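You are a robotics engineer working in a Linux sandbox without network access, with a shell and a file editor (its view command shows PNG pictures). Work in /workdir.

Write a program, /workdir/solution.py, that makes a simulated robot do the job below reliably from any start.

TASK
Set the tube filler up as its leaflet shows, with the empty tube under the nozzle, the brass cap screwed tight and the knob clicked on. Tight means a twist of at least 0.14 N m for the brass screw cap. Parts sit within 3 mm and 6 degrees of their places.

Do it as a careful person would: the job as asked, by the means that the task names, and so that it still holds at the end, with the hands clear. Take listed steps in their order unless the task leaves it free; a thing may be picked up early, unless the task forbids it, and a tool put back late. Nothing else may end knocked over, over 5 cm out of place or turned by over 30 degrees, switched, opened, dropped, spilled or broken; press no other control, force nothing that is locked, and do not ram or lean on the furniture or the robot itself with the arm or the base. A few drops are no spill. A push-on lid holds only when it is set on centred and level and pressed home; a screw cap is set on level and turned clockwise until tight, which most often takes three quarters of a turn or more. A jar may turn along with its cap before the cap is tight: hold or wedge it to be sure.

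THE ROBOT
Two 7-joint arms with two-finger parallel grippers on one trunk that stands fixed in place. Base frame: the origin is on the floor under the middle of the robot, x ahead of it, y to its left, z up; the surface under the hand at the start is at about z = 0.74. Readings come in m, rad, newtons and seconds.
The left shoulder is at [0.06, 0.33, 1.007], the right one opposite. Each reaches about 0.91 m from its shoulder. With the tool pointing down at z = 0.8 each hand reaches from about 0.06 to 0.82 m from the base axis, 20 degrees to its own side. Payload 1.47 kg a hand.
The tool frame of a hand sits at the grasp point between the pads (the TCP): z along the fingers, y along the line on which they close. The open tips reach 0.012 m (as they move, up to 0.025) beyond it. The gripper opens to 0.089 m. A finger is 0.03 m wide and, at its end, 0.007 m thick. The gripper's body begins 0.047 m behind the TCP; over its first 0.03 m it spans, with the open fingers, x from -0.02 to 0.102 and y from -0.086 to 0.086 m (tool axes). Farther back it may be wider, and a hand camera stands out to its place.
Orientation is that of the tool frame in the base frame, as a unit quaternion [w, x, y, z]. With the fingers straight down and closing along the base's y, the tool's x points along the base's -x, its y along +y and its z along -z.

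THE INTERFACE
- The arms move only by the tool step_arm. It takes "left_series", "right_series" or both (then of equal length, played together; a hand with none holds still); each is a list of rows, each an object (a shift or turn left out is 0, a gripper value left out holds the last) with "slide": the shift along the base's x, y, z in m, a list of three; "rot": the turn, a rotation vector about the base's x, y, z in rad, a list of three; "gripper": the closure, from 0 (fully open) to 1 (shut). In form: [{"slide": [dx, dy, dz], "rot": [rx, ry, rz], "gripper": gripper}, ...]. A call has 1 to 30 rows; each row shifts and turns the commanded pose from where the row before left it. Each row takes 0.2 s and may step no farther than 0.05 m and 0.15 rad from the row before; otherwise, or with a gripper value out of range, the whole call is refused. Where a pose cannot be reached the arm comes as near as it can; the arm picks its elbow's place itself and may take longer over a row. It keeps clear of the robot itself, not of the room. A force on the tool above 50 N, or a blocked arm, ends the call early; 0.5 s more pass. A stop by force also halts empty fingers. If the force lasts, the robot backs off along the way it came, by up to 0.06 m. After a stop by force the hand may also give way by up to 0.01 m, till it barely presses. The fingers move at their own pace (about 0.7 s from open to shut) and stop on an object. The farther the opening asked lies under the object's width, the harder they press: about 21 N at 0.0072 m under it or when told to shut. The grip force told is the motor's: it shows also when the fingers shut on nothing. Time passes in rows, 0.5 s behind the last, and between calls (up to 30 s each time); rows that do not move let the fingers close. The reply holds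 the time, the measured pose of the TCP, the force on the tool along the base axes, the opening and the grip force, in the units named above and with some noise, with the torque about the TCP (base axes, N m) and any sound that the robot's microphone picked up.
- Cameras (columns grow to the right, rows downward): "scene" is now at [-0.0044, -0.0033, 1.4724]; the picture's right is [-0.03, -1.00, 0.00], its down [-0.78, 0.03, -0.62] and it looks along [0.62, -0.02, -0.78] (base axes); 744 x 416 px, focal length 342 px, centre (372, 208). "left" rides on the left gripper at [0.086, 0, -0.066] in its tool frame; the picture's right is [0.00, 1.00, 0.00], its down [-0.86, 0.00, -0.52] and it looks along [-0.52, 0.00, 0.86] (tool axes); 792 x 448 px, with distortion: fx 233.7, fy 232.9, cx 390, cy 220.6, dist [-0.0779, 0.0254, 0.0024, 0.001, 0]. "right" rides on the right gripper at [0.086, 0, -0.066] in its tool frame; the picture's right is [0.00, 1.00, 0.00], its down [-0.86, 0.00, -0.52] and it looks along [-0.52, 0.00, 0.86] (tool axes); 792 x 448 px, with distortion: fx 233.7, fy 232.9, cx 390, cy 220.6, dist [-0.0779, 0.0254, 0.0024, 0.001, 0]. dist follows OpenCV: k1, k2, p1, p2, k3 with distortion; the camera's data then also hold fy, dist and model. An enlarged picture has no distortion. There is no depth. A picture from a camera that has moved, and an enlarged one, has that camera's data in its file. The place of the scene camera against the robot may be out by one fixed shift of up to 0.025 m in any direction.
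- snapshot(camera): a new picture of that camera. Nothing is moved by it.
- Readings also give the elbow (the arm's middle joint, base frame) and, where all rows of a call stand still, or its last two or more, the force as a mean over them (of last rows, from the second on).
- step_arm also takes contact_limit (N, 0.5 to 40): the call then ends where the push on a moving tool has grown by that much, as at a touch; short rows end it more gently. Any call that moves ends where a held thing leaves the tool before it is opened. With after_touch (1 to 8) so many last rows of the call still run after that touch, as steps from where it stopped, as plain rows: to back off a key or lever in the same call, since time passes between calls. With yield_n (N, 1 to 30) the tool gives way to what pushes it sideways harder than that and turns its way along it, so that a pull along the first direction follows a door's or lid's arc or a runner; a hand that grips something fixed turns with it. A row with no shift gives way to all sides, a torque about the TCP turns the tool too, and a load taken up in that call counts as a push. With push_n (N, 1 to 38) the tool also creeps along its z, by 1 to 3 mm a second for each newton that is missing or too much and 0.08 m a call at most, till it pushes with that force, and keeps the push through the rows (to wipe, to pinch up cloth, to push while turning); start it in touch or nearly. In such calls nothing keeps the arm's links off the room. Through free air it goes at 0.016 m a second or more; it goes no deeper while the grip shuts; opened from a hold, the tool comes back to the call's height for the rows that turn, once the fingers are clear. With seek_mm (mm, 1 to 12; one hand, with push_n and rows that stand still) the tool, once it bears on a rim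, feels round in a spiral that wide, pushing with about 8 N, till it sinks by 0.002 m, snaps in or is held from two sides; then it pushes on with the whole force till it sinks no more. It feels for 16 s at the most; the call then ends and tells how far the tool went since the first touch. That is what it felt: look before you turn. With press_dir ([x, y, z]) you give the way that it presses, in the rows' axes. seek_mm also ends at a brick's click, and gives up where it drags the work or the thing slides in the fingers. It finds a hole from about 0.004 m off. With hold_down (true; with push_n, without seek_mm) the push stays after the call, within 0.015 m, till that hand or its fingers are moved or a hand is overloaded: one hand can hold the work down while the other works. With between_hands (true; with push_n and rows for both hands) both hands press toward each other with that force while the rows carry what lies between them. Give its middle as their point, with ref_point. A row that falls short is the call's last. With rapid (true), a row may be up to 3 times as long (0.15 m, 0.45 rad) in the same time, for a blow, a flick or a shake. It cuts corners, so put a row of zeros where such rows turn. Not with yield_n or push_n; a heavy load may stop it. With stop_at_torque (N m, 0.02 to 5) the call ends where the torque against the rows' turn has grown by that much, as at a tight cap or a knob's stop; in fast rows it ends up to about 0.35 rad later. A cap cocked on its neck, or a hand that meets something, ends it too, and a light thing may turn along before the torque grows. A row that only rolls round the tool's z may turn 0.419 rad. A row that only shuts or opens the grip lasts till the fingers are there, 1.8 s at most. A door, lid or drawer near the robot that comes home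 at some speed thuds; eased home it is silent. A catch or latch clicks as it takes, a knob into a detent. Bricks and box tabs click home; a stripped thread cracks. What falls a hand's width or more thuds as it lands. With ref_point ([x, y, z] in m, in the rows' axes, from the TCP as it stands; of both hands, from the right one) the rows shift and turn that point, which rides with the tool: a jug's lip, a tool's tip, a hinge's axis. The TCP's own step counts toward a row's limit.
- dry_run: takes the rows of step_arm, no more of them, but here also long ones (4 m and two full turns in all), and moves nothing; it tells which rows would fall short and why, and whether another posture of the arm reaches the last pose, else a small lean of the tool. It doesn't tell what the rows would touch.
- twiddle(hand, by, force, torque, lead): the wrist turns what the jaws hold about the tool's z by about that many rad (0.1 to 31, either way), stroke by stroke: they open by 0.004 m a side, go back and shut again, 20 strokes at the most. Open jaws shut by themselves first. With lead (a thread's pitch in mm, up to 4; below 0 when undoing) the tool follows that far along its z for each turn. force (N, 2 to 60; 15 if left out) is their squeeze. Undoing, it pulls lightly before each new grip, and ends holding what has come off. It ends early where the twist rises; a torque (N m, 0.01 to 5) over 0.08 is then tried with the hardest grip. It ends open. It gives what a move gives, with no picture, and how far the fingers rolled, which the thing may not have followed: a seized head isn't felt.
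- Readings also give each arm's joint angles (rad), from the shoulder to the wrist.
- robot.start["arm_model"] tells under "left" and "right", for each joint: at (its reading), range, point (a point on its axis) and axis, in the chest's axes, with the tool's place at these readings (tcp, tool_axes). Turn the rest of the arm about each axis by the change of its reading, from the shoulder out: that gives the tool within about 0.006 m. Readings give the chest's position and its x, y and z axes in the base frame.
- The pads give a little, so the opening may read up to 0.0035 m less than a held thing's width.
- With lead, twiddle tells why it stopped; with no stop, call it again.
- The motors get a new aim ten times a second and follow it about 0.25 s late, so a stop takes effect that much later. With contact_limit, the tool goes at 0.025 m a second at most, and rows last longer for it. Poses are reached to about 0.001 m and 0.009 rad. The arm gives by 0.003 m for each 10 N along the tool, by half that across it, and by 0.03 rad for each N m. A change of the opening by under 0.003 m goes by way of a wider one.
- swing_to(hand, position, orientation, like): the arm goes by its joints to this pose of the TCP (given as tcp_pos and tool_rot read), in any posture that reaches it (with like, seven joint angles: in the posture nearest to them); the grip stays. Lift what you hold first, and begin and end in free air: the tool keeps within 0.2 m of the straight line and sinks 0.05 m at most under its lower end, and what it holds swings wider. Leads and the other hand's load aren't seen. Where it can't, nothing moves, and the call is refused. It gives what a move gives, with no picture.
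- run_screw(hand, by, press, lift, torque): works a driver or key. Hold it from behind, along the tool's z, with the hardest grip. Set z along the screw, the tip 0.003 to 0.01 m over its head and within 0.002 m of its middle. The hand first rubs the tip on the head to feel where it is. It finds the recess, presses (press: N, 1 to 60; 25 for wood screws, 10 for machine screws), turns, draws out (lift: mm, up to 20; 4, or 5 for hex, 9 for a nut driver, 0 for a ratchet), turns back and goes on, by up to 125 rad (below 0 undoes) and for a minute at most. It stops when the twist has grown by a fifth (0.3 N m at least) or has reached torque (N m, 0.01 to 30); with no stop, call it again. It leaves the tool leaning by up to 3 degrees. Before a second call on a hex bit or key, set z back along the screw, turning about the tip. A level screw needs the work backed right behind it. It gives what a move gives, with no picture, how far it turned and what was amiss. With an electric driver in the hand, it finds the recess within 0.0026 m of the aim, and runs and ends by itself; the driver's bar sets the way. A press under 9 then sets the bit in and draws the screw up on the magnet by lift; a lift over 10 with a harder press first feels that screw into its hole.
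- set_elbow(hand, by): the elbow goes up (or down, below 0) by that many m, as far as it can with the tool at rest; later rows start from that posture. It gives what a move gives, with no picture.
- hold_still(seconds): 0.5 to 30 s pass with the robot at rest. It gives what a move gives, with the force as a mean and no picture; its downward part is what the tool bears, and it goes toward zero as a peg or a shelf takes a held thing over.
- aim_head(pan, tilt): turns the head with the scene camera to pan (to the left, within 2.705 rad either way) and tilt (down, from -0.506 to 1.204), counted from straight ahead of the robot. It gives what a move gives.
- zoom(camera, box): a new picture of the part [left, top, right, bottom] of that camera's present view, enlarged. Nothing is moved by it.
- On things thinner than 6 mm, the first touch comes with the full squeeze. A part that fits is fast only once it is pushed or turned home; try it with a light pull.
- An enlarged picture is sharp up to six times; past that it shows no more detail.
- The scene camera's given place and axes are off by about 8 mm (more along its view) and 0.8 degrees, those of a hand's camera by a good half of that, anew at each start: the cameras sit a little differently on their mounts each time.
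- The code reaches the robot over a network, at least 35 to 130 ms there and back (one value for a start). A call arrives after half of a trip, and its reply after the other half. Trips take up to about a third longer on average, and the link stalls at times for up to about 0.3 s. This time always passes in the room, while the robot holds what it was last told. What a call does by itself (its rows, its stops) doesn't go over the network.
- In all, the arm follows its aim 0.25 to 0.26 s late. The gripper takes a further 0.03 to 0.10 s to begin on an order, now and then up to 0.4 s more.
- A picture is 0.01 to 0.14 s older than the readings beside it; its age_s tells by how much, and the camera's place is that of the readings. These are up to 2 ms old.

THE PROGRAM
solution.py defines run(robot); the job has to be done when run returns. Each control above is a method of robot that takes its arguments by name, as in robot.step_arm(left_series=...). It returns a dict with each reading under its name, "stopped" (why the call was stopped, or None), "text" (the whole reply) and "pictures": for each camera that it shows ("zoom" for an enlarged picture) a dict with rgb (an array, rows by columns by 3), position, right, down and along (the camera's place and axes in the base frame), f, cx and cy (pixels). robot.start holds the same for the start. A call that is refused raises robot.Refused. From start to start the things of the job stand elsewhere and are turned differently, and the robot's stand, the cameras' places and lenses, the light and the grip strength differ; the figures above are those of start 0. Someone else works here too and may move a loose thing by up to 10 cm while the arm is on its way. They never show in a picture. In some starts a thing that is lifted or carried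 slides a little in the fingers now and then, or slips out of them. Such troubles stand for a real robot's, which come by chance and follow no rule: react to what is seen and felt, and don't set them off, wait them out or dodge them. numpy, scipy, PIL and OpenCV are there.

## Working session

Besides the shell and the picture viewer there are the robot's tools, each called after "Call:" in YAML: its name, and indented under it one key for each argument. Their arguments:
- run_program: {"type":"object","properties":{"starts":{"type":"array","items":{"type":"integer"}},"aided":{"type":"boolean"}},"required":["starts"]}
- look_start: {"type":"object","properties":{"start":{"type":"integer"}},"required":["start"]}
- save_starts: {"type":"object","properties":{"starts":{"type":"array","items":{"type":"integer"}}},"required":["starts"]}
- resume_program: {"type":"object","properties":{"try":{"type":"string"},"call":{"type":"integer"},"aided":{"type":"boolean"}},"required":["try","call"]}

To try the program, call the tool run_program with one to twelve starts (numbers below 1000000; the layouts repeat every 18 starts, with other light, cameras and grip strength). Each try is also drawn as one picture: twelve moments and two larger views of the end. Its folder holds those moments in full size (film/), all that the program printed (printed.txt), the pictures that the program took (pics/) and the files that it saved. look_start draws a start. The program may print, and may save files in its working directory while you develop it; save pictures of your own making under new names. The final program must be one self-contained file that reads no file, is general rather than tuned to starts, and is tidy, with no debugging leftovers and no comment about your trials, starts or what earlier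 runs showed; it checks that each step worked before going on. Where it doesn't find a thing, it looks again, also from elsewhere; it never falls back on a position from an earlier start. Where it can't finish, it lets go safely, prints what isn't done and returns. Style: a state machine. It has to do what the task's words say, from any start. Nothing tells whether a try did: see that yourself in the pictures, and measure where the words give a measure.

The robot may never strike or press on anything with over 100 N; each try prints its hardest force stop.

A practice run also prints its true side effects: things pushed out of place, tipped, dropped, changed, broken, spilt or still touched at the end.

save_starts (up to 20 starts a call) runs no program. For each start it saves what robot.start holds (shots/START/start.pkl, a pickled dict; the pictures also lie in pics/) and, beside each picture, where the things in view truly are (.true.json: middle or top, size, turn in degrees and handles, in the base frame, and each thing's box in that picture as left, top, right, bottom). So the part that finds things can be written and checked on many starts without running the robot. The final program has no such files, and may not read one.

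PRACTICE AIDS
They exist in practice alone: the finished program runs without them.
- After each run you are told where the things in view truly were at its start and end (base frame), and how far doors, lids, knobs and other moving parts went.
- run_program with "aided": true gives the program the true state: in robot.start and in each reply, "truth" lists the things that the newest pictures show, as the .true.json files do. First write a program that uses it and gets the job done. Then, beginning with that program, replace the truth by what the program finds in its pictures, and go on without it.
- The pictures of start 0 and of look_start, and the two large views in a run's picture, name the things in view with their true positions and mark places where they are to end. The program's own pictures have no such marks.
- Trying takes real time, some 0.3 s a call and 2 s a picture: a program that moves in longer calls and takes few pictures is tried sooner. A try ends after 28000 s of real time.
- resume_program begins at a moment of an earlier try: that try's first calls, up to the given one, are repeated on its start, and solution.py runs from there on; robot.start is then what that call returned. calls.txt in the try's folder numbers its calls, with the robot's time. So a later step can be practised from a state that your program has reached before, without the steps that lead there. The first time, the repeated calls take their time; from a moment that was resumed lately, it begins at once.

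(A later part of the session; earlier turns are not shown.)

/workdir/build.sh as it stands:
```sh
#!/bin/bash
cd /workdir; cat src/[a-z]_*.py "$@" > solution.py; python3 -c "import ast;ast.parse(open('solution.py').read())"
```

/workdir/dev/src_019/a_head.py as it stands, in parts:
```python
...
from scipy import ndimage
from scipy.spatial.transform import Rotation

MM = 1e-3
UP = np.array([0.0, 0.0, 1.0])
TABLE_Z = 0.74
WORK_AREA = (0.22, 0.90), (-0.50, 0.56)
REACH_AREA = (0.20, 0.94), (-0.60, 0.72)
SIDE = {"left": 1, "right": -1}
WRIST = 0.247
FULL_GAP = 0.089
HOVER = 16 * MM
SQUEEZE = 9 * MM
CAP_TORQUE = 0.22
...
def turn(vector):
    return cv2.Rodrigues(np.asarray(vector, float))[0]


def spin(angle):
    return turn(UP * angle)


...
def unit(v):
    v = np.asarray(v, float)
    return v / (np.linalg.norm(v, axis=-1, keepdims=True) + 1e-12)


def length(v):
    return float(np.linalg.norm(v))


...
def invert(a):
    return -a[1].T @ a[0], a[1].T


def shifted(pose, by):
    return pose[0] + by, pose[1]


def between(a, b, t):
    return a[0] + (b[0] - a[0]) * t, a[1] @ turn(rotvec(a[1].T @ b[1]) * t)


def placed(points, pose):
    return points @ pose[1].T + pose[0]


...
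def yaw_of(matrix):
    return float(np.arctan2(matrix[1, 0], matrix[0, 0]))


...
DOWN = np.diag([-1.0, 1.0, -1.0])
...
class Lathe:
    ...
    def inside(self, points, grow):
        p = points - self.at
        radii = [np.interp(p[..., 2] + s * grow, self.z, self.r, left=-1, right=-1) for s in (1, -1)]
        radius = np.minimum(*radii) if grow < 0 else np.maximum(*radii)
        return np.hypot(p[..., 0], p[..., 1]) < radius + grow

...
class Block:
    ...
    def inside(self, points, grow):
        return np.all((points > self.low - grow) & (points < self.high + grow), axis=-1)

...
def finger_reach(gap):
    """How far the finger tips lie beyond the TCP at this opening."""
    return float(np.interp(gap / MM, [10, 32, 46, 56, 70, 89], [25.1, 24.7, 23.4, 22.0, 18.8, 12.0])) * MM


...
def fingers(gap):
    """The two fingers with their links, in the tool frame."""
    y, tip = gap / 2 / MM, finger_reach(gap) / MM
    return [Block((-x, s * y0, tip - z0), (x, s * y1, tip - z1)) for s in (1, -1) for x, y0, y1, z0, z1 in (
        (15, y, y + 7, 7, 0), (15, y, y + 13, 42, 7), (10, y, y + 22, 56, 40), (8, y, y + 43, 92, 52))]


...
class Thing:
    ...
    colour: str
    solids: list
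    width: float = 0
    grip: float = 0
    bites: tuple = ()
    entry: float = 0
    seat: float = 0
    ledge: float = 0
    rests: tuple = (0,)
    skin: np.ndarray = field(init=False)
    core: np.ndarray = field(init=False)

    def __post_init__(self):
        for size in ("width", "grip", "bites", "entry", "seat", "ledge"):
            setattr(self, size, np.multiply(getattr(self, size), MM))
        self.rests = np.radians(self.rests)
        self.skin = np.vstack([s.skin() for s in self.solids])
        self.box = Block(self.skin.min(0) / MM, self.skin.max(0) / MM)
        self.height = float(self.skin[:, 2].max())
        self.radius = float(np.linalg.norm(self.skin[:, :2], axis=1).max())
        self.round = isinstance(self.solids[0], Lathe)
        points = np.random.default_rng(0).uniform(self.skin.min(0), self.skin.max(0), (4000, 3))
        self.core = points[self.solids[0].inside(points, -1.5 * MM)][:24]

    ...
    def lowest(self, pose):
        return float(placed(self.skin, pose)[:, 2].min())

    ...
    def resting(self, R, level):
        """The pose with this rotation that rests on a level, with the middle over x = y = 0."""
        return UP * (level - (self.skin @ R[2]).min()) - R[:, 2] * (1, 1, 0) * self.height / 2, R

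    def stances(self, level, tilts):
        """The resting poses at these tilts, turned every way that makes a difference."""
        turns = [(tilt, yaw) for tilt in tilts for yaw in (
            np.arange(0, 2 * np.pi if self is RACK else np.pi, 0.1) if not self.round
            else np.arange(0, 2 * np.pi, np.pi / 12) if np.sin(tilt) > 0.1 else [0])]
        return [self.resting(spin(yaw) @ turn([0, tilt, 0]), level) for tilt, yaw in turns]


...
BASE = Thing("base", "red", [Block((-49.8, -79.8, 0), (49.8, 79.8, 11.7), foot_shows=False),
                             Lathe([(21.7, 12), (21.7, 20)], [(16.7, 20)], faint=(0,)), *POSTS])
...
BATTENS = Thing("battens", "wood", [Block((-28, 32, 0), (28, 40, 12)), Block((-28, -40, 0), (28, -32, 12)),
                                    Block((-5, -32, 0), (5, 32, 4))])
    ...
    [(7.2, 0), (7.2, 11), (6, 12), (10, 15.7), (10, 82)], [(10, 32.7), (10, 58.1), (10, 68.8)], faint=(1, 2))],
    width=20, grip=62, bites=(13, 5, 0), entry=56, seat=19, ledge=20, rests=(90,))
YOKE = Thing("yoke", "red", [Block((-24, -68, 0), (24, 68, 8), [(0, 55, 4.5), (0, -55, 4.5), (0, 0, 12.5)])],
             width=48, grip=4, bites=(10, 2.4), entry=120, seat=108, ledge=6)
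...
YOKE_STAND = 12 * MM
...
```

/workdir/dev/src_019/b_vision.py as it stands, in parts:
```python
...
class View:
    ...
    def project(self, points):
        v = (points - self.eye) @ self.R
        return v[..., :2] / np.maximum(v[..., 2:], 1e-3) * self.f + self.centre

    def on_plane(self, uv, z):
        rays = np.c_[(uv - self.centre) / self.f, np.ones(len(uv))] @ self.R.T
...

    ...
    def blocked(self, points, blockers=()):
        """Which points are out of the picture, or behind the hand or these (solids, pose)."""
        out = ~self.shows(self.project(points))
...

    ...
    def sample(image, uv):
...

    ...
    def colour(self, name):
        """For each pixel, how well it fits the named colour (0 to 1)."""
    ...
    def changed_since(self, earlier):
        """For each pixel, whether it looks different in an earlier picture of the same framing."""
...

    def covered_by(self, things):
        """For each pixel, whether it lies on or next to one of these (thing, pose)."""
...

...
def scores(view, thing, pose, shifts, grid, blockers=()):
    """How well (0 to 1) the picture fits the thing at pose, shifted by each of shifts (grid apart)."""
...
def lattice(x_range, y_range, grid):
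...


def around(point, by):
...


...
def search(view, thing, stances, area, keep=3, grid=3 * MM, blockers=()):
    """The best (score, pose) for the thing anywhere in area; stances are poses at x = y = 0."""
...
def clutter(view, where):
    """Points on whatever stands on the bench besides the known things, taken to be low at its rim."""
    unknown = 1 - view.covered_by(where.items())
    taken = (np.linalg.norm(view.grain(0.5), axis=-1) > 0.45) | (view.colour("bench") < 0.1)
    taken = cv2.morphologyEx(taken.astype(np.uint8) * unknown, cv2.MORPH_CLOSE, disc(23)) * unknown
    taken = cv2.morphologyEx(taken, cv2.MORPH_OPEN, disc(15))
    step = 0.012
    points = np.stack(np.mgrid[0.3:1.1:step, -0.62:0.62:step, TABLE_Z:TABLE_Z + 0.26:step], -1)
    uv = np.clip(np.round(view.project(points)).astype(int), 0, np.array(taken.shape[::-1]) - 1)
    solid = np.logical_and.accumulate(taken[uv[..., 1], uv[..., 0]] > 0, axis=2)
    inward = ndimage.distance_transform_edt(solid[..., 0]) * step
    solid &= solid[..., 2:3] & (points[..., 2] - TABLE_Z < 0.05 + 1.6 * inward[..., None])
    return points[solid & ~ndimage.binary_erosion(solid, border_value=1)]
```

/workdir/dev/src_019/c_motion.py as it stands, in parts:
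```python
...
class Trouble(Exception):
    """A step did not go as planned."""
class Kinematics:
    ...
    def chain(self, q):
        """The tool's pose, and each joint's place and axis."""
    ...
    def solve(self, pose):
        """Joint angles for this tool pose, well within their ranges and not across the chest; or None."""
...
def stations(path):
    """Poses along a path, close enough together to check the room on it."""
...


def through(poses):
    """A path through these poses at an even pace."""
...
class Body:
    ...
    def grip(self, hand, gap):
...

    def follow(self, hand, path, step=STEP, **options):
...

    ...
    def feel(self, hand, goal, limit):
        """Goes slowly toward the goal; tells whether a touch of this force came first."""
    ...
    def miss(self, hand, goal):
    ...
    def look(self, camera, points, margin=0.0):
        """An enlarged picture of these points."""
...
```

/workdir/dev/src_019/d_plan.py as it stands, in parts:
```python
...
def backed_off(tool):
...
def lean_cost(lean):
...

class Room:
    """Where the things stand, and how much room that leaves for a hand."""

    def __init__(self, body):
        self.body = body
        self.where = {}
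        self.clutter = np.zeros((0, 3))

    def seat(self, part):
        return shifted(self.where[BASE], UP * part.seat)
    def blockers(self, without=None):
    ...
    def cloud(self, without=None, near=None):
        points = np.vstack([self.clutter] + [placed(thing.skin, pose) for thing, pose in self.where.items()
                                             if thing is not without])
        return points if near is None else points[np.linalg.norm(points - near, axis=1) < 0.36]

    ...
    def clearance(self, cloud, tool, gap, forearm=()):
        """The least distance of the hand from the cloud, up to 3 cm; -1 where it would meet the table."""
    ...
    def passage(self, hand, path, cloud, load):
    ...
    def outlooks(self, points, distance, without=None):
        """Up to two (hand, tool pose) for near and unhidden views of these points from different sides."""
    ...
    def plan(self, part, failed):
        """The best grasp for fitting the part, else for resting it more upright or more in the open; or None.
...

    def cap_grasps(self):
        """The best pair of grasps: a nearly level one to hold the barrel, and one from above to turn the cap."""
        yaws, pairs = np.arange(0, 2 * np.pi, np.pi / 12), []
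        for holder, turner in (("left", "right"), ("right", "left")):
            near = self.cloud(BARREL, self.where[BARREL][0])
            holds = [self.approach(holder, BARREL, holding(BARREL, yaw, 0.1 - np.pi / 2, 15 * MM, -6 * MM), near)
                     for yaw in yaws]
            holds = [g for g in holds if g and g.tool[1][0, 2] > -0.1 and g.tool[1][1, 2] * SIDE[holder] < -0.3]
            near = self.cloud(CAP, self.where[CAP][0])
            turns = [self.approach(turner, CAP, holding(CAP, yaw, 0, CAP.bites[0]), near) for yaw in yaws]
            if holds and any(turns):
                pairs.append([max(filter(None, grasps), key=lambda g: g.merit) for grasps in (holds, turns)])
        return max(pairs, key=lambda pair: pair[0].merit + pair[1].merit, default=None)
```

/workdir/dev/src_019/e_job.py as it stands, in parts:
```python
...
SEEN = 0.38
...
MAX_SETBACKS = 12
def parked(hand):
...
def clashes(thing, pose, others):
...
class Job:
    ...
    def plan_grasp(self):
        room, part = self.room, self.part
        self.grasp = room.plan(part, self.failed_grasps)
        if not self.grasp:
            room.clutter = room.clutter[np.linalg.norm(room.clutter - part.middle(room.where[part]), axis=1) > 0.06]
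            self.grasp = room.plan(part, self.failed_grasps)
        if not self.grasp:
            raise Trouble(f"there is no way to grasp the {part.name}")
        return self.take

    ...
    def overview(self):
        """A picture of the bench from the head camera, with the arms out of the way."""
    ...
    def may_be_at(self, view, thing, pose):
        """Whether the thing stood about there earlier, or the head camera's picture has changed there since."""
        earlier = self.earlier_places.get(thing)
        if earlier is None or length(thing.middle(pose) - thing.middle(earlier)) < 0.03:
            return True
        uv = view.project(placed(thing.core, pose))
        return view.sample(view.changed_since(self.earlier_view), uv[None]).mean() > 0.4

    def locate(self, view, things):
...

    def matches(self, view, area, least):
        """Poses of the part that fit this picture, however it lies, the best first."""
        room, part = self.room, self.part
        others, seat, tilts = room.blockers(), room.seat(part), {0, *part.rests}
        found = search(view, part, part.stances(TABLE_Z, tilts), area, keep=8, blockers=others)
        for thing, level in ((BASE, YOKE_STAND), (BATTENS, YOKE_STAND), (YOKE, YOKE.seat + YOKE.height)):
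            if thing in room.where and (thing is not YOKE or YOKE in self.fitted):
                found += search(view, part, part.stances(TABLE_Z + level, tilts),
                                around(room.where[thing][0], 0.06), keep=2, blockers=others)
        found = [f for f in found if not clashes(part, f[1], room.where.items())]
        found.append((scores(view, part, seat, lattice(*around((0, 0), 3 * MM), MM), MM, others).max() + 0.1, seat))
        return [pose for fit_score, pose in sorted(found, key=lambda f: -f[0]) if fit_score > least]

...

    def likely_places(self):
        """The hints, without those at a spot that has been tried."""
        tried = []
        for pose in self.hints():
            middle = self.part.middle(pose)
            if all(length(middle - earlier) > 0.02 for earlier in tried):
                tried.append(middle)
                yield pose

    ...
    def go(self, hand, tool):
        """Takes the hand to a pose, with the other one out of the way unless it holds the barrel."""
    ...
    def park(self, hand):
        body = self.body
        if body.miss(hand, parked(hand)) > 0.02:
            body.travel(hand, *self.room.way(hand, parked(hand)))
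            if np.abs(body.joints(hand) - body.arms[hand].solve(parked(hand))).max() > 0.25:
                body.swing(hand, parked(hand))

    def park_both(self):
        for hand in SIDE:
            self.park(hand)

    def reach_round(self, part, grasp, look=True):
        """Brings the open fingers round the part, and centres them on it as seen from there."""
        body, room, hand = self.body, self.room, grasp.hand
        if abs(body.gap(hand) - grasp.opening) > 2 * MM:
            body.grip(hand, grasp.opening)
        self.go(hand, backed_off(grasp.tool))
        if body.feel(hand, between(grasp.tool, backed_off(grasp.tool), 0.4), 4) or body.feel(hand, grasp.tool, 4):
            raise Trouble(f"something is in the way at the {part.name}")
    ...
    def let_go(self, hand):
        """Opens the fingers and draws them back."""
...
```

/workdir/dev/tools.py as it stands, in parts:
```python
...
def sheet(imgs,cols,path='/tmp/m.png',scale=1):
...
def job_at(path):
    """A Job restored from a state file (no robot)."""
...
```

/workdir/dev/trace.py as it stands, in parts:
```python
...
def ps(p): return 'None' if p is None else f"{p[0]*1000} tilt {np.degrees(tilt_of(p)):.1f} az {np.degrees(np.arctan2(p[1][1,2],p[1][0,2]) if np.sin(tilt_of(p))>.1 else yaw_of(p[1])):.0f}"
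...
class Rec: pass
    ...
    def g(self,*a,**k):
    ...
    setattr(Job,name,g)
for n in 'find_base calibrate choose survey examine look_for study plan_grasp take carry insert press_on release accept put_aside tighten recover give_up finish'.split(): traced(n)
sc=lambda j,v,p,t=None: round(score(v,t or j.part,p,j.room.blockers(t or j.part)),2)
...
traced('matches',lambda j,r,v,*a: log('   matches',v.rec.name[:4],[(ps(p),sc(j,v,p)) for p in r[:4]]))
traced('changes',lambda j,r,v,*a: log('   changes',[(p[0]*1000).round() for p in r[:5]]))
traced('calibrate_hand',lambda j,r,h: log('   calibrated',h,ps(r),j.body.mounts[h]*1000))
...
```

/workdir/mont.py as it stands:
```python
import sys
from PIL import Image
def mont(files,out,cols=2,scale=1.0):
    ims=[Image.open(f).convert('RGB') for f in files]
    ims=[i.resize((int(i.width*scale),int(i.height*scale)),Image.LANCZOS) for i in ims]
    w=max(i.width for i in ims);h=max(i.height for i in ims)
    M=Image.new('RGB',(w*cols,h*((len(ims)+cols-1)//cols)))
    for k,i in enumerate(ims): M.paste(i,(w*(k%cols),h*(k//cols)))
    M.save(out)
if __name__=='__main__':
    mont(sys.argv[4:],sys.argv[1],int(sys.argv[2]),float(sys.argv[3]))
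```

View /tmp/m.png

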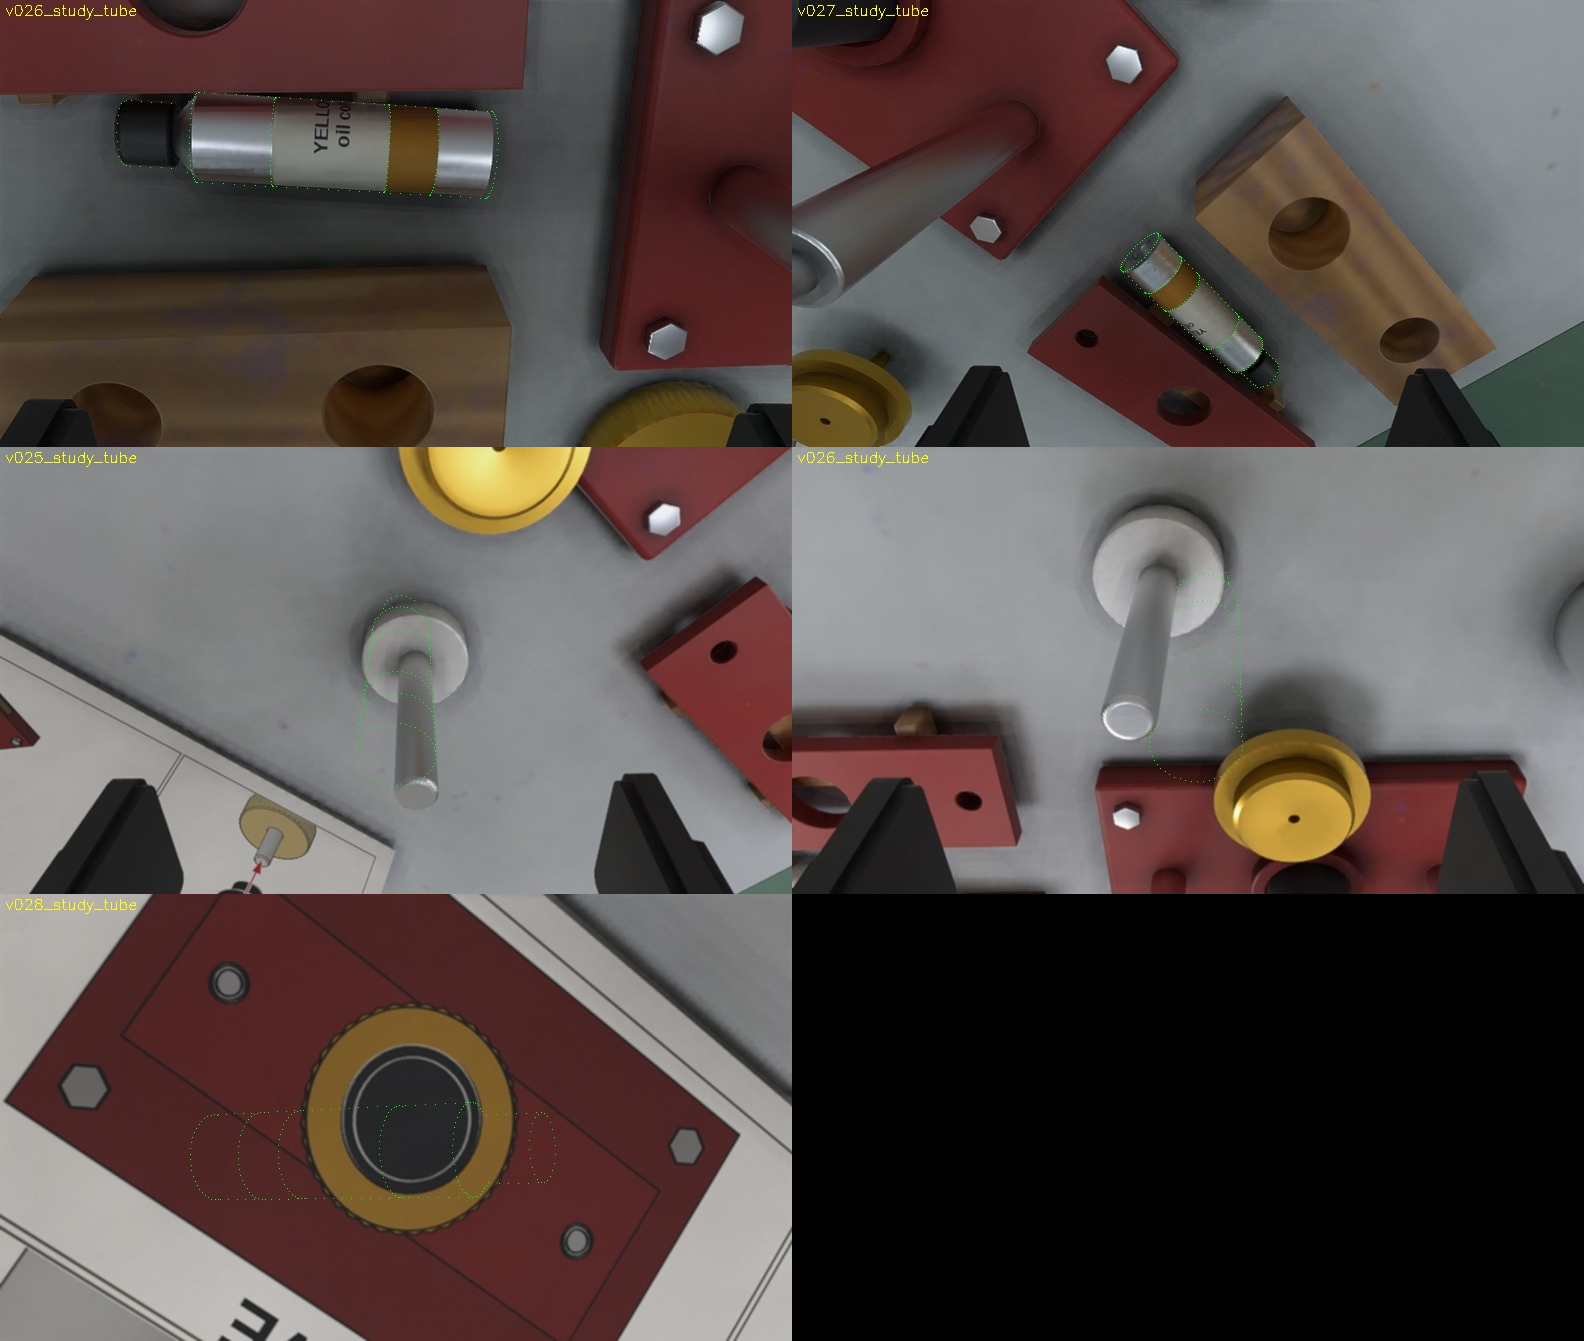

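```bash
cd /workdir && python3 - <<'E'
import re
def sub(path, old, new):
    s=open(path).read(); assert s.count(old)==1,(path,old,s.count(old)); open(path,'w').write(s.replace(old,new))
A,B,C,D,J=[f'src/{n}.py' for n in ('a_head','b_vision','c_motion','d_plan','e_job')]
sub(A,"from scipy.spatial.transform import Rotation","from scipy.spatial import cKDTree\nfrom scipy.spatial.transform import Rotation")
sub(A,"REACH_AREA = (0.20, 0.94), (-0.60, 0.72)\n","MAPPED_WIDTH = 0.62\n")
sub(A,"FULL_GAP = 0.089\n","FULL_GAP = 0.089\nSHUT_GAP = 1 * MM\n")
sub(A,"""    rests: the tilts at which it lies steadily on the bench.\"\"\"""","""    rests: the tilts at which it lies steadily on the bench;
    coloured: the heights between which it shows its colour.\"\"\"""")
sub(A,"    rests: tuple = (0,)\n","    rests: tuple = (0,)\n    coloured: tuple = (0, np.inf)\n")
sub(A,'"seat", "ledge"):','"seat", "ledge", "coloured"):')
sub(A,"""        self.core = points[self.solids[0].inside""","""        points = points[(points[:, 2] > self.coloured[0]) & (points[:, 2] < self.coloured[1])]
        self.core = points[self.solids[0].inside""")
sub(A,"ledge=20, rests=(90,))","ledge=20, rests=(90,), coloured=(17, 57))")
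sub(B,"np.mgrid[0.3:1.1:step, -0.62:0.62:step, TABLE_Z","np.mgrid[0.3:1.1:step, -MAPPED_WIDTH:MAPPED_WIDTH:step, TABLE_Z")
sub(D,'''class Room:
    """Where''','''UNMAPPED = np.vstack([lattice((0.3, 1.0), (MAPPED_WIDTH, 1.0), 0.025) * (1, side, 0) + UP * (TABLE_Z + 0.16)
                      for side in SIDE.values()])


class Room:
    """Where''')
sub(D,'''        points = np.vstack([self.clutter] + [placed(thing.skin, pose) for thing, pose in self.where.items()
                                             if thing is not without])''','''        """Points on all that a hand has to keep clear of; the bench beyond the map counts as filled."""
        things = [placed(thing.skin, pose) for thing, pose in self.where.items() if thing is not without]
        points = np.vstack([UNMAPPED, self.clutter, *things])''')
sub(D,'''    def cap_grasps(self):''','''    def slides(self, part):
        """For each way in which the part can slide more into the open: (merit, shift), the best first."""
        pose = self.where[part]
        cloud, skin, axis = self.cloud(part, pose[0]), placed(part.skin[::3], pose), pose[1][:, 2]
        tree, rolls = cKDTree(cloud), length(axis[:2]) > 0.5
        heading = np.arctan2(axis[1], axis[0]) if rolls else yaw_of(pose[1])

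        def jam(shift):
            return part.solids[0].inside(placed(cloud - shift, invert(pose)), -2 * MM).sum()

        found = []
        for angle in np.arange(0, 2 * np.pi, np.pi / 12):
            options = []
            for far in np.arange(0.01, 0.16, 0.01):
                shift = spin(heading + angle)[:, 0] * far
                if jam(shift) > jam(0) + 2 or skin[:, 0].min() + shift[0] < WORK_AREA[0][0] + 0.08:
                    break
                room = min(tree.query(skin + shift)[0].min(), 0.025)
                options.append((room / MM - 40 * abs(far - 0.03) - 14 * rolls * abs(np.sin(angle)), shift))
            found += sorted(options, key=lambda o: -o[0])[:1]
        return sorted(found, key=lambda f: -f[0])

    def pushes(self, part, shift):
        """(merit, hand, first and last tool pose) for each way to push the part by this shift with shut fingers."""
        pose, ahead = self.where[part], unit(shift)
        cloud, skin, across = self.cloud(part, pose[0]), placed(part.skin, pose), np.cross(UP, ahead)
        middle = part.middle(pose) * (1, 1, 0) + UP * part.lowest(pose)
        back = ((middle - skin) @ ahead).max()
        leans = [0 * UP] + [0.3 * sign * axis for axis in (ahead, across) for sign in (1, -1)]
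        for quarter, lean, height, aside in product(range(4), leans, (5, 10, 15), (0, 4, -4, 8, -8)):
            R = turn(lean) @ spin(np.arctan2(ahead[1], ahead[0]) + quarter * np.pi / 2) @ DOWN
            behind = back + (0.016 if quarter % 2 else 0.019)
            first = middle - ahead * behind + (UP * height + across * aside) * MM - R[:, 2] * finger_reach(0), R
            if min(self.clearance(points, first, SHUT_GAP) for points in (cloud, skin)) < 1.5 * MM:
                continue
            touch = next((by for by in np.arange(0, behind, 3 * MM)
                          if self.clearance(skin, shifted(first, ahead * by), SHUT_GAP) < -MM), None)
            if touch is None:
                continue
            last = shifted(first, ahead * touch + shift)
            way = stations(through([backed_off(first), first, last, backed_off(last)])) + [first, last]
            room = min(self.clearance(cloud, tool, SHUT_GAP) for tool in way)
            for hand in SIDE if room > MM else ():
                joints = [self.body.arms[hand].solve(tool) for tool in (backed_off(first), first, last)]
                if all(q is not None for q in joints) and np.ptp(joints, axis=0).max() < 0.9:
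                    cost = lean_cost(length(lean)) + max(map(posture_cost, joints)) + 0.3 * (height + abs(aside))
                    yield min(room, 0.006) / MM - cost, hand, first, last

    def plan_push(self, part):
        """The best (hand, first and last tool pose, shift) for pushing the part into the open; or None."""
        best = -np.inf, None
        for gain, shift in self.slides(part):
            if gain + 5 > best[0]:
                for merit, *push in self.pushes(part, shift):
                    best = max(best, (gain + merit, (*push, shift)), key=lambda b: b[0])
        return best[1]

    def cap_grasps(self):''')
sub(J,'''        if not self.grasp:
            raise Trouble(f"there is no way to grasp the {part.name}")
        return self.take
''','''        return self.take if self.grasp else self.push_free

    def push_free(self):
        """Pushes a part that the fingers cannot get round into the open."""
        body, room, part = self.body, self.room, self.part
        self.setbacks[part] += 1
        push = room.plan_push(part) if self.setbacks[part] < MAX_SETBACKS else None
        if not push:
            self.setbacks[part] += 2
            raise Trouble(f"there is no way to get at the {part.name}")
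        hand, first, last, shift = push
        body.grip(hand, SHUT_GAP)
        self.go(hand, backed_off(first))
        if body.feel(hand, between(first, backed_off(first), 0.4), 4) or body.feel(hand, first, 4):
            raise Trouble(f"something is in the way behind the {part.name}")
        body.feel(hand, last, 6)
        room.where[part] = shifted(room.where[part], shift * max(1 - body.miss(hand, last) / length(shift), 0))
        self.let_go(hand)
        return self.study
''')
sub(J,'''        """Whether the thing stood about there earlier, or the head camera's picture has changed there since."""
        earlier = self.earlier_places.get(thing)
        if earlier is None or length(thing.middle(pose) - thing.middle(earlier)) < 0.03:
            return True
        uv = view.project(placed(thing.core, pose))
        return view.sample(view.changed_since(self.earlier_view), uv[None]).mean() > 0.4
''','''        """Whether the thing stood about there earlier, or the head camera sees a change or nothing of the place."""
        earlier = self.earlier_places.get(thing)
        if earlier is None or length(thing.middle(pose) - thing.middle(earlier)) < 0.03:
            return True
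        points = placed(thing.core, pose)
        changed = view.sample(view.changed_since(self.earlier_view), view.project(points)[None])[0] > 0
        return np.mean(changed | view.blocked(points, self.room.blockers(thing))) > 0.4
''')
s=open(J).read()
a=s.index("    def matches(self"); b=s.index("    def likely_places")
s=s[:a]+'''    def matches(self, view, areas, least):
        """Poses of the part that fit this picture, however it lies, the best first."""
        room, part = self.room, self.part
        others, seat, tilts = room.blockers(), room.seat(part), {0, *part.rests}
        places = [(area, 0) for area in areas]
        for thing, level in ((BASE, YOKE_STAND), (BATTENS, YOKE_STAND), (YOKE, YOKE.seat + YOKE.height)):
            if thing in room.where and (thing is not YOKE or YOKE in self.fitted):
                places.append((around(room.where[thing][0], 0.06), level))
        found = [f for area, level in places
                 for f in search(view, part, part.stances(TABLE_Z + level, tilts), area, blockers=others)
                 if not clashes(part, f[1], room.where.items())]
        found.append((scores(view, part, seat, lattice(*around((0, 0), 3 * MM), MM), MM, others).max() + 0.1, seat))
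        return [pose for fit_score, pose in sorted(found, key=lambda f: -f[0])
                if fit_score > least and self.may_be_at(self.last_view, part, pose)]

    def changes(self, view):
        """The spots where the picture has changed, but for the part's earlier place; the largest first."""
        vacated = view.covered_by([item for item in self.earlier_places.items() if item[0] is self.part])
        _, _, stats, middles = cv2.connectedComponentsWithStats(view.changed_since(self.earlier_view) * (1 - vacated))
        sizes = stats[:, cv2.CC_STAT_AREA]
        spots = view.on_plane(middles[[i for i in np.argsort(-sizes) if i and sizes[i] > 120]], TABLE_Z + 0.015)
        clear_of_arms = spots[:, 0] > 0.2 + 0.2 * abs(spots[:, 1])
        return list(spots[clear_of_arms] * (1, 1, 0))

    def hints(self):
        """Poses where the part may lie: first by the head camera, then from close by all over the bench."""
        body, room, part = self.body, self.room, self.part
        view = self.overview()
        spots = self.changes(view)[:3]
        earlier = self.earlier_places.get(part)
        areas = [around(spot, 0.05) for spot in spots] + [around(earlier[0], 0.06) if earlier else WORK_AREA]
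        poses = self.matches(view, areas, 0.25)
        yield from poses[:2] + [shifted(part.resting(np.eye(3), TABLE_Z), spot) for spot in spots] + poses[2:4]
        behind = room.where[BASE][0] * (1, 1, 0) + (0.1, 0, 0)
        for spot in [behind, *sorted(lattice((0.32, 0.72), (-0.5, 0.5), 0.2), key=lambda s: length(s - behind))]:
            points = lattice(*around(spot, 0.1), 0.05) + UP * TABLE_Z
            for hand, tool in room.outlooks(points, 0.26)[:1]:
                self.go(hand, tool)
                yield from self.matches(body.look(hand, points, 0.05), [around(spot, 0.14)], SEEN)[:1]

'''+s[b:]
open(J,'w').write(s)
sub(J,'''        if body.miss(hand, parked(hand)) > 0.02:
            self.let_go(hand)
            self.park(hand)
''','''        if body.miss(hand, parked(hand)) > 0.02:
            self.let_go(hand)
            self.unwind(hand)
            self.park(hand)

    def unwind(self, hand):
        """Turns joints that are at the ends of their ranges back, as far as there is room."""
        body, arm = self.body, self.body.arms[hand]
        q = body.joints(hand)
        back = (q < arm.range[:, 0] + 0.25).astype(float) - (q > arm.range[:, 1] - 0.25)
        for angle in (1.2, 0.6, 0.3) if back.any() else ():
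            path = through([arm.chain(q + back * by)[0] for by in np.linspace(0, angle, 7)])
            if self.room.passage(hand, path, self.room.cloud(), None) > 0.012:
                body.follow(hand, path, contact_limit=4)
                return
''')
sub('dev/trace.py','plan_grasp take','plan_grasp push_free take')
sub('dev/trace.py',"[(p[0]*1000).round() for p in r[:5]]","[(p*1000).round() for p in r[:5]]")
E
./build.sh && cat > /tmp/pt.py <<'E'
from dev.tools import *
for f in ['runs/020_start27/state_0157_plan_grasp.pkl',sorted(glob.glob('runs/020_start28/state_*plan_grasp.pkl'))[-1],'runs/020_start30/state_0167_plan_grasp.pkl']:
    j=job_at(f); r=j.room; p=j.part; print(f,ps(r.where[p]))
    r.clutter = r.clutter[np.linalg.norm(r.clutter - p.middle(r.where[p]), axis=1) > 0.06]
    t=time.time(); print([(round(m,1),(s*1000).round()) for m,s in r.slides(p)],time.time()-t)
    push=r.plan_push(p); print(time.time()-t)
    if push:
        h,a,b,s=push; print(h,a[0]*1000,b[0]*1000,s*1000,'lean',a[1][:,2],'x',a[1][:,0])
        r.where[p]=shifted(r.where[p],s); g=r.plan(p,[]); print('then grasp',g and (g.hand,g.kind,g.merit))
E
python3 /tmp/pt.py 2>&1 || PYTHONPATH=/workdir python3 /tmp/pt.py
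```

```text
runs/020_start27/state_0157_plan_grasp.pkl [549.7 146.4 750. ] tilt 90.0 az -95
[(np.float64(16.6), array([-27., 148.,   0.])), (np.float64(3.5), array([-11., -16.,   0.])), (np.float64(3.4), array([ -7., -19.,   0.])), (np.float64(2.8), array([-9., 18.,  0.])), (np.float64(2.6), array([ -2., -30.,   0.])), (np.float64(1.4), array([ 1., 10.,  0.])), (np.float64(-1.4), array([-8., -6.,  0.])), (np.float64(-1.5), array([-6.,  8.,  0.])), (np.float64(-2.0), array([-8.,  6.,  0.])), (np.float64(-2.2), array([-9., -4.,  0.])), (np.float64(-2.8), array([-9.,  3.,  0.])), (np.float64(-3.0), array([3., 9., 0.])), (np.float64(-3.1), array([  2., -10.,   0.])), (np.float64(-3.2), array([-10.,  -2.,   0.])), (np.float64(-3.9), array([-10.,   1.,   0.]))] 0.06359529495239258
0.3330957889556885
left [553.235  44.608 780.1  ] [524.99  201.079 780.1  ] [-26.646 147.614   0.   ] lean [ 0.  0. -1.] x [ 0.178 -0.984  0.   ]
then grasp ('left', ('left', np.float64(-0.82), np.float64(0.005), -0.008, 0), np.float64(0.38214369485354904))
runs/020_start28/state_0543_plan_grasp.pkl [517.5  51.2 750. ] tilt 90.0 az -8
[(np.float64(14.0), array([ 99., -14.,   0.])), (np.float64(0.9), array([-10.,   1.,   0.])), (np.float64(-3.1), array([-20.,  -2.,   0.])), (np.float64(-3.6), array([-9.,  4.,  0.])), (np.float64(-3.7), array([10.,  1.,  0.])), (np.float64(-3.9), array([ 9., -4.,  0.]))] 0.03576254844665527
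4.182772397994995
left [614.051  33.767 775.1  ] [598.202  35.965 775.1  ] [-9.905  1.374  0.   ] lean [ 0.  0. -1.] x [0.137 0.991 0.   ]
then grasp None
runs/020_start30/state_0167_plan_grasp.pkl [517.3  55.2 750. ] tilt 90.0 az 81
[(np.float64(3.4), array([ 3., 20.,  0.])), (np.float64(3.2), array([  6., -60.,   0.])), (np.float64(2.4), array([4., 9., 0.])), (np.float64(0.9), array([6., 8., 0.])), (np.float64(0.8), array([ 11., -28.,   0.])), (np.float64(0.7), array([ -3., -20.,   0.])), (np.float64(-0.2), array([8., 6., 0.])), (np.float64(-2.5), array([-3., 30.,  0.])), (np.float64(-2.7), array([ 6., -8.,  0.])), (np.float64(-3.9), array([ 8., -6.,  0.])), (np.float64(-4.0), array([9., 4., 0.])), (np.float64(-4.0), array([-4., -9.,  0.])), (np.float64(-6.2), array([-4.,  9.,  0.])), (np.float64(-6.5), array([10.,  1.,  0.])), (np.float64(-6.7), array([ 9., -4.,  0.])), (np.float64(-7.6), array([10., -2.,  0.]))] 0.05649304389953613
2.9084739685058594
left [533.686  38.917 770.1  ] [529.967  74.724 770.1  ] [-3.099 29.839  0.   ] lean [ 0.  0. -1.] x [0.995 0.103 0.   ]
then grasp None
```

```bash
cd /workdir && cat >> dev/tools.py <<'E'
def topdown(j,tools=(),shift=None,half=.16,px=448):
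    r=j.room; c=j.part.middle(r.where[j.part]); img=np.full((px,792,3),255,np.uint8); k=px/2/half
    def dots(P,col=None):
        for p in P[np.argsort(P[:,2])]:
            h=np.clip((p[2]-TABLE_Z)/.06,0,1); cv2.circle(img,(int(396-(p[1]-c[1])*k),int(px/2-(p[0]-c[0])*k)),2,col or (int(200-200*h),)*2+(int(200-50*h),),-1)
    dots(r.cloud(j.part)); dots(placed(j.part.skin,r.where[j.part]),(0,170,0))
    if shift is not None: dots(placed(j.part.skin[::4],r.where[j.part])+shift,(120,230,120))
    for t,gap in tools: dots(placed(np.vstack([b.skin() for b in fingers(gap)[0::4]+fingers(gap)[1::4]])[::3],t),(230,0,0))
    return img
E
cat > /tmp/pt.py <<'E'
from dev.tools import *
imgs=[]
for f in ['runs/020_start27/state_0157_plan_grasp.pkl',sorted(glob.glob('runs/020_start28/state_*plan_grasp.pkl'))[-1],'runs/020_start30/state_0167_plan_grasp.pkl']:
    j=job_at(f); r=j.room; p=j.part; print(f,ps(r.where[p]))
    r.clutter = r.clutter[np.linalg.norm(r.clutter - p.middle(r.where[p]), axis=1) > 0.06]
    t=time.time(); push=r.plan_push(p); print(time.time()-t)
    h,a,b,s=push; print(h,a[0]*1000,b[0]*1000,s*1000,'lean',a[1][:,2],'x',a[1][:,0]); imgs.append(topdown(j,[(a,SHUT_GAP),(b,SHUT_GAP)],s))
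    r.where[p]=shifted(r.where[p],s); g=r.plan(p,[]); print('then grasp',g and (g.hand,g.kind,g.merit))
sheet(imgs,2)
E
PYTHONPATH=/workdir python3 /tmp/pt.py
```

```text
Traceback (most recent call last):
  File "/tmp/pt.py", line 1, in <module>
    from dev.tools import *
  File "/workdir/dev/tools.py", line 4, in <module>
    exec(compile(''.join(open(f).read() for f in sorted(glob.glob('/workdir/src/[a-z]_*.py'))),'/workdir/all.py','exec'),S.__dict__)
    ~~~~^^^^^^^^^^^^^^^^^^^^^^^^^^^^^^^^^^^^^^^^^^^^^^^^^^^^^^^^^^^^^^^^^^^^^^^^^^^^^^^^^^^^^^^^^^^^^^^^^^^^^^^^^^^^^^^^^^^^^^^^^^^^
  File "/workdir/all.py", line 13, in <module>
ModuleNotFoundError: No module named 'cv2'
```

View /tmp/m.png

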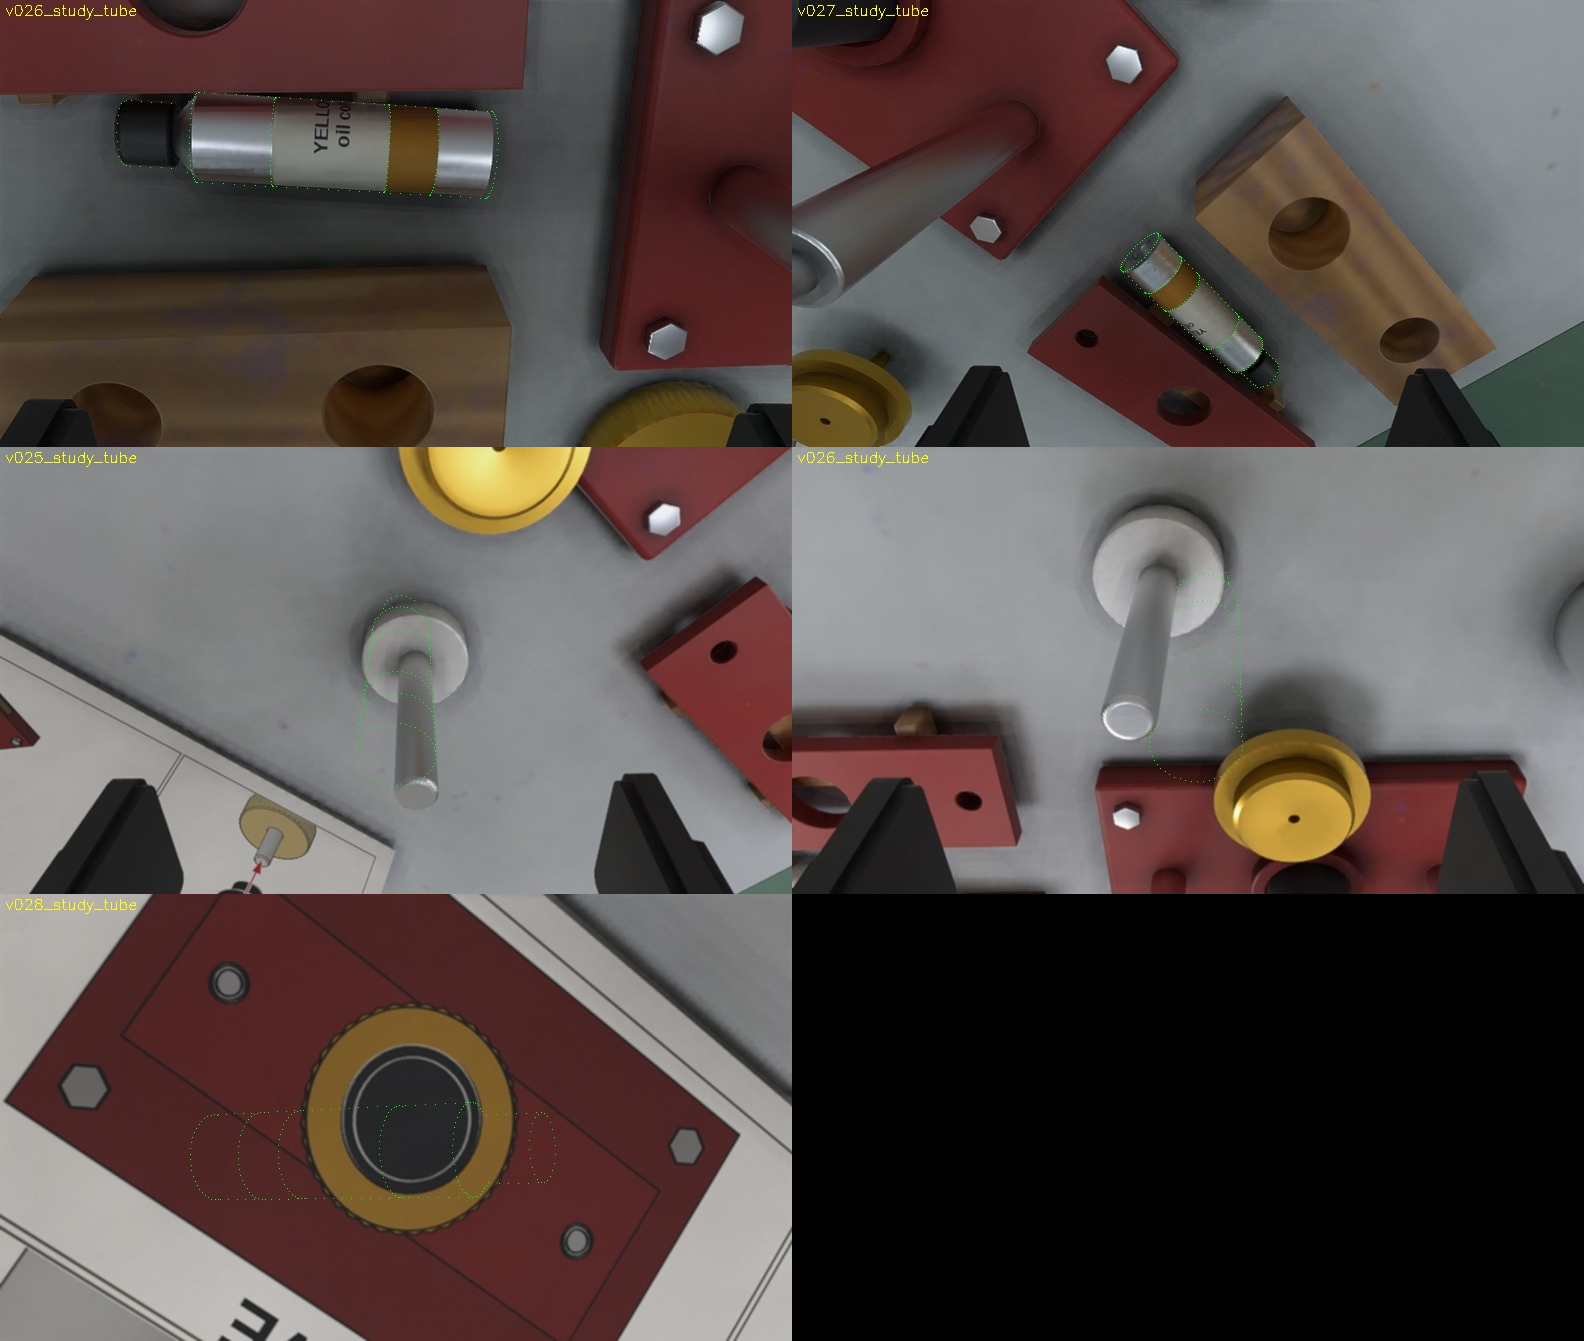

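```bash
cd /workdir && python3 /tmp/pt.py
```

```text
runs/020_start27/state_0157_plan_grasp.pkl [549.7 146.4 750. ] tilt 90.0 az -95
0.2864387035369873
left [553.235  44.608 780.1  ] [524.99  201.079 780.1  ] [-26.646 147.614   0.   ] lean [ 0.  0. -1.] x [ 0.178 -0.984  0.   ]
then grasp ('left', ('left', np.float64(-0.82), np.float64(0.005), -0.008, 0), np.float64(0.38214369485354904))
runs/020_start28/state_0543_plan_grasp.pkl [517.5  51.2 750. ] tilt 90.0 az -8
4.1336328983306885
left [614.051  33.767 775.1  ] [598.202  35.965 775.1  ] [-9.905  1.374  0.   ] lean [ 0.  0. -1.] x [0.137 0.991 0.   ]
then grasp None
runs/020_start30/state_0167_plan_grasp.pkl [517.3  55.2 750. ] tilt 90.0 az 81
2.7803781032562256
left [533.686  38.917 770.1  ] [529.967  74.724 770.1  ] [-3.099 29.839  0.   ] lean [ 0.  0. -1.] x [0.995 0.103 0.   ]
then grasp None
```

View /tmp/m.png

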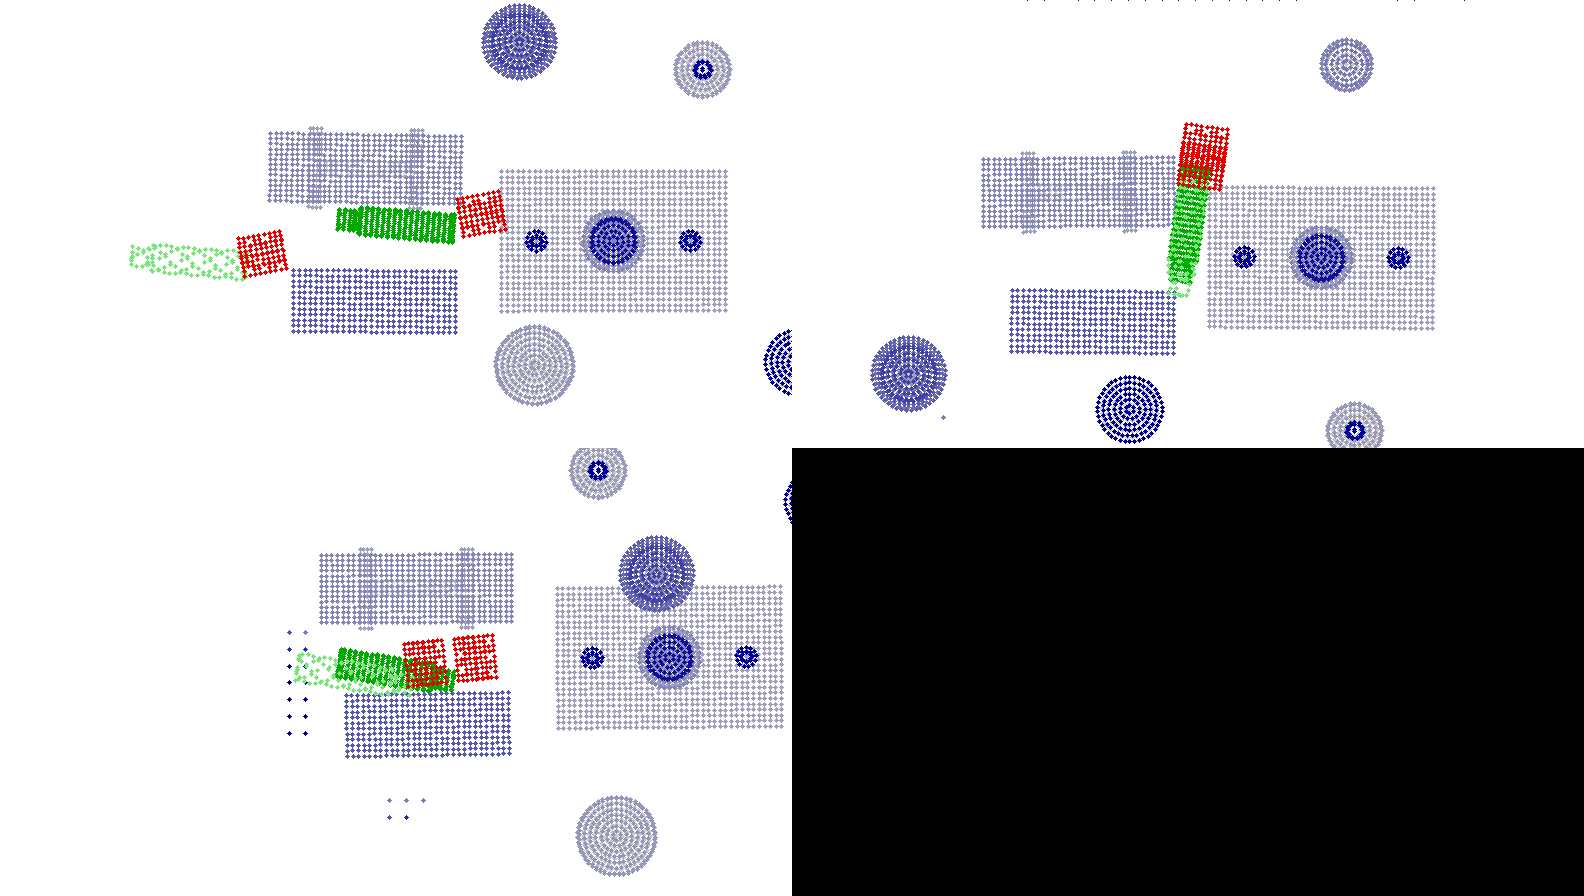

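```bash
cd /workdir && sed -i 's/(5, 10, 15), (0, 4, -4, 8, -8)):/(5, 10, 15), range(-16, 17, 4)):/' src/d_plan.py && python3 /tmp/pt.py; ls runs/020_start30/*survey*.jpg | head -5; grep -n "locate" runs/020_start30/log.txt | cut -c1-420 | head; python3 mont.py /tmp/m2.png 2 1 $(ls runs/020_start30/*survey*.jpg | head -4)
```

```text
runs/020_start27/state_0157_plan_grasp.pkl [549.7 146.4 750. ] tilt 90.0 az -95
0.52105712890625
left [553.235  44.608 780.1  ] [524.99  201.079 780.1  ] [-26.646 147.614   0.   ] lean [ 0.  0. -1.] x [ 0.178 -0.984  0.   ]
then grasp ('left', ('left', np.float64(-0.82), np.float64(0.005), -0.008, 0), np.float64(0.38214369485354904))
runs/020_start28/state_0543_plan_grasp.pkl [517.5  51.2 750. ] tilt 90.0 az -8
7.806317090988159
left [614.051  33.767 775.1  ] [598.202  35.965 775.1  ] [-9.905  1.374  0.   ] lean [ 0.  0. -1.] x [0.137 0.991 0.   ]
then grasp None
runs/020_start30/state_0167_plan_grasp.pkl [517.3  55.2 750. ] tilt 90.0 az 81
2.2880988121032715
left [530.113  33.877 770.1  ] [534.212  59.552 770.1  ] [ 3.153 19.75   0.   ] lean [ 0.  0. -1.] x [0.158 0.987 0.   ]
then grasp None
runs/020_start30/v008_survey_socket.jpg
runs/020_start30/v011_survey_socket.jpg
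runs/020_start30/v018_survey_tube.jpg
runs/020_start30/v021_survey_tube.jpg
runs/020_start30/v033_survey_tube.jpg
4:   locate v000 {'rack': [483.0, 54.0, 740.0, 0.74], 'socket': [688.0, 140.0, 740.0, 0.86], 'tube': [483.0, 86.0, 744.0, 0.23], 'yoke': [581.0, 62.0, 752.0, 0.84], 'nozzle': [591.0, -109.0, 740.0, 0.75], 'barrel': [642.0, -224.0, 740.0, 0.67], 'piston': [665.0, -67.0, 740.0, 0.67], 'cap': [404.0, -81.0, 740.0, 0.89], 'knob': [486.0, -251.0, 740.0, 0.8]}
25:   locate v007 {'rack': [486.0, 73.0, 740.0, 0.75], 'socket': [690.0, 158.0, 740.0, 0.86], 'tube': [486.0, 105.0, 744.0, 0.24], 'yoke': [583.0, 81.0, 752.0, 0.83], 'nozzle': [594.0, -91.0, 740.0, 0.76], 'barrel': [645.0, -206.0, 740.0, 0.68], 'piston': [668.0, -49.0, 740.0, 0.67], 'cap': [407.0, -62.0, 740.0, 0.89], 'knob': [489.0, -233.0, 740.0, 0.8]}
```

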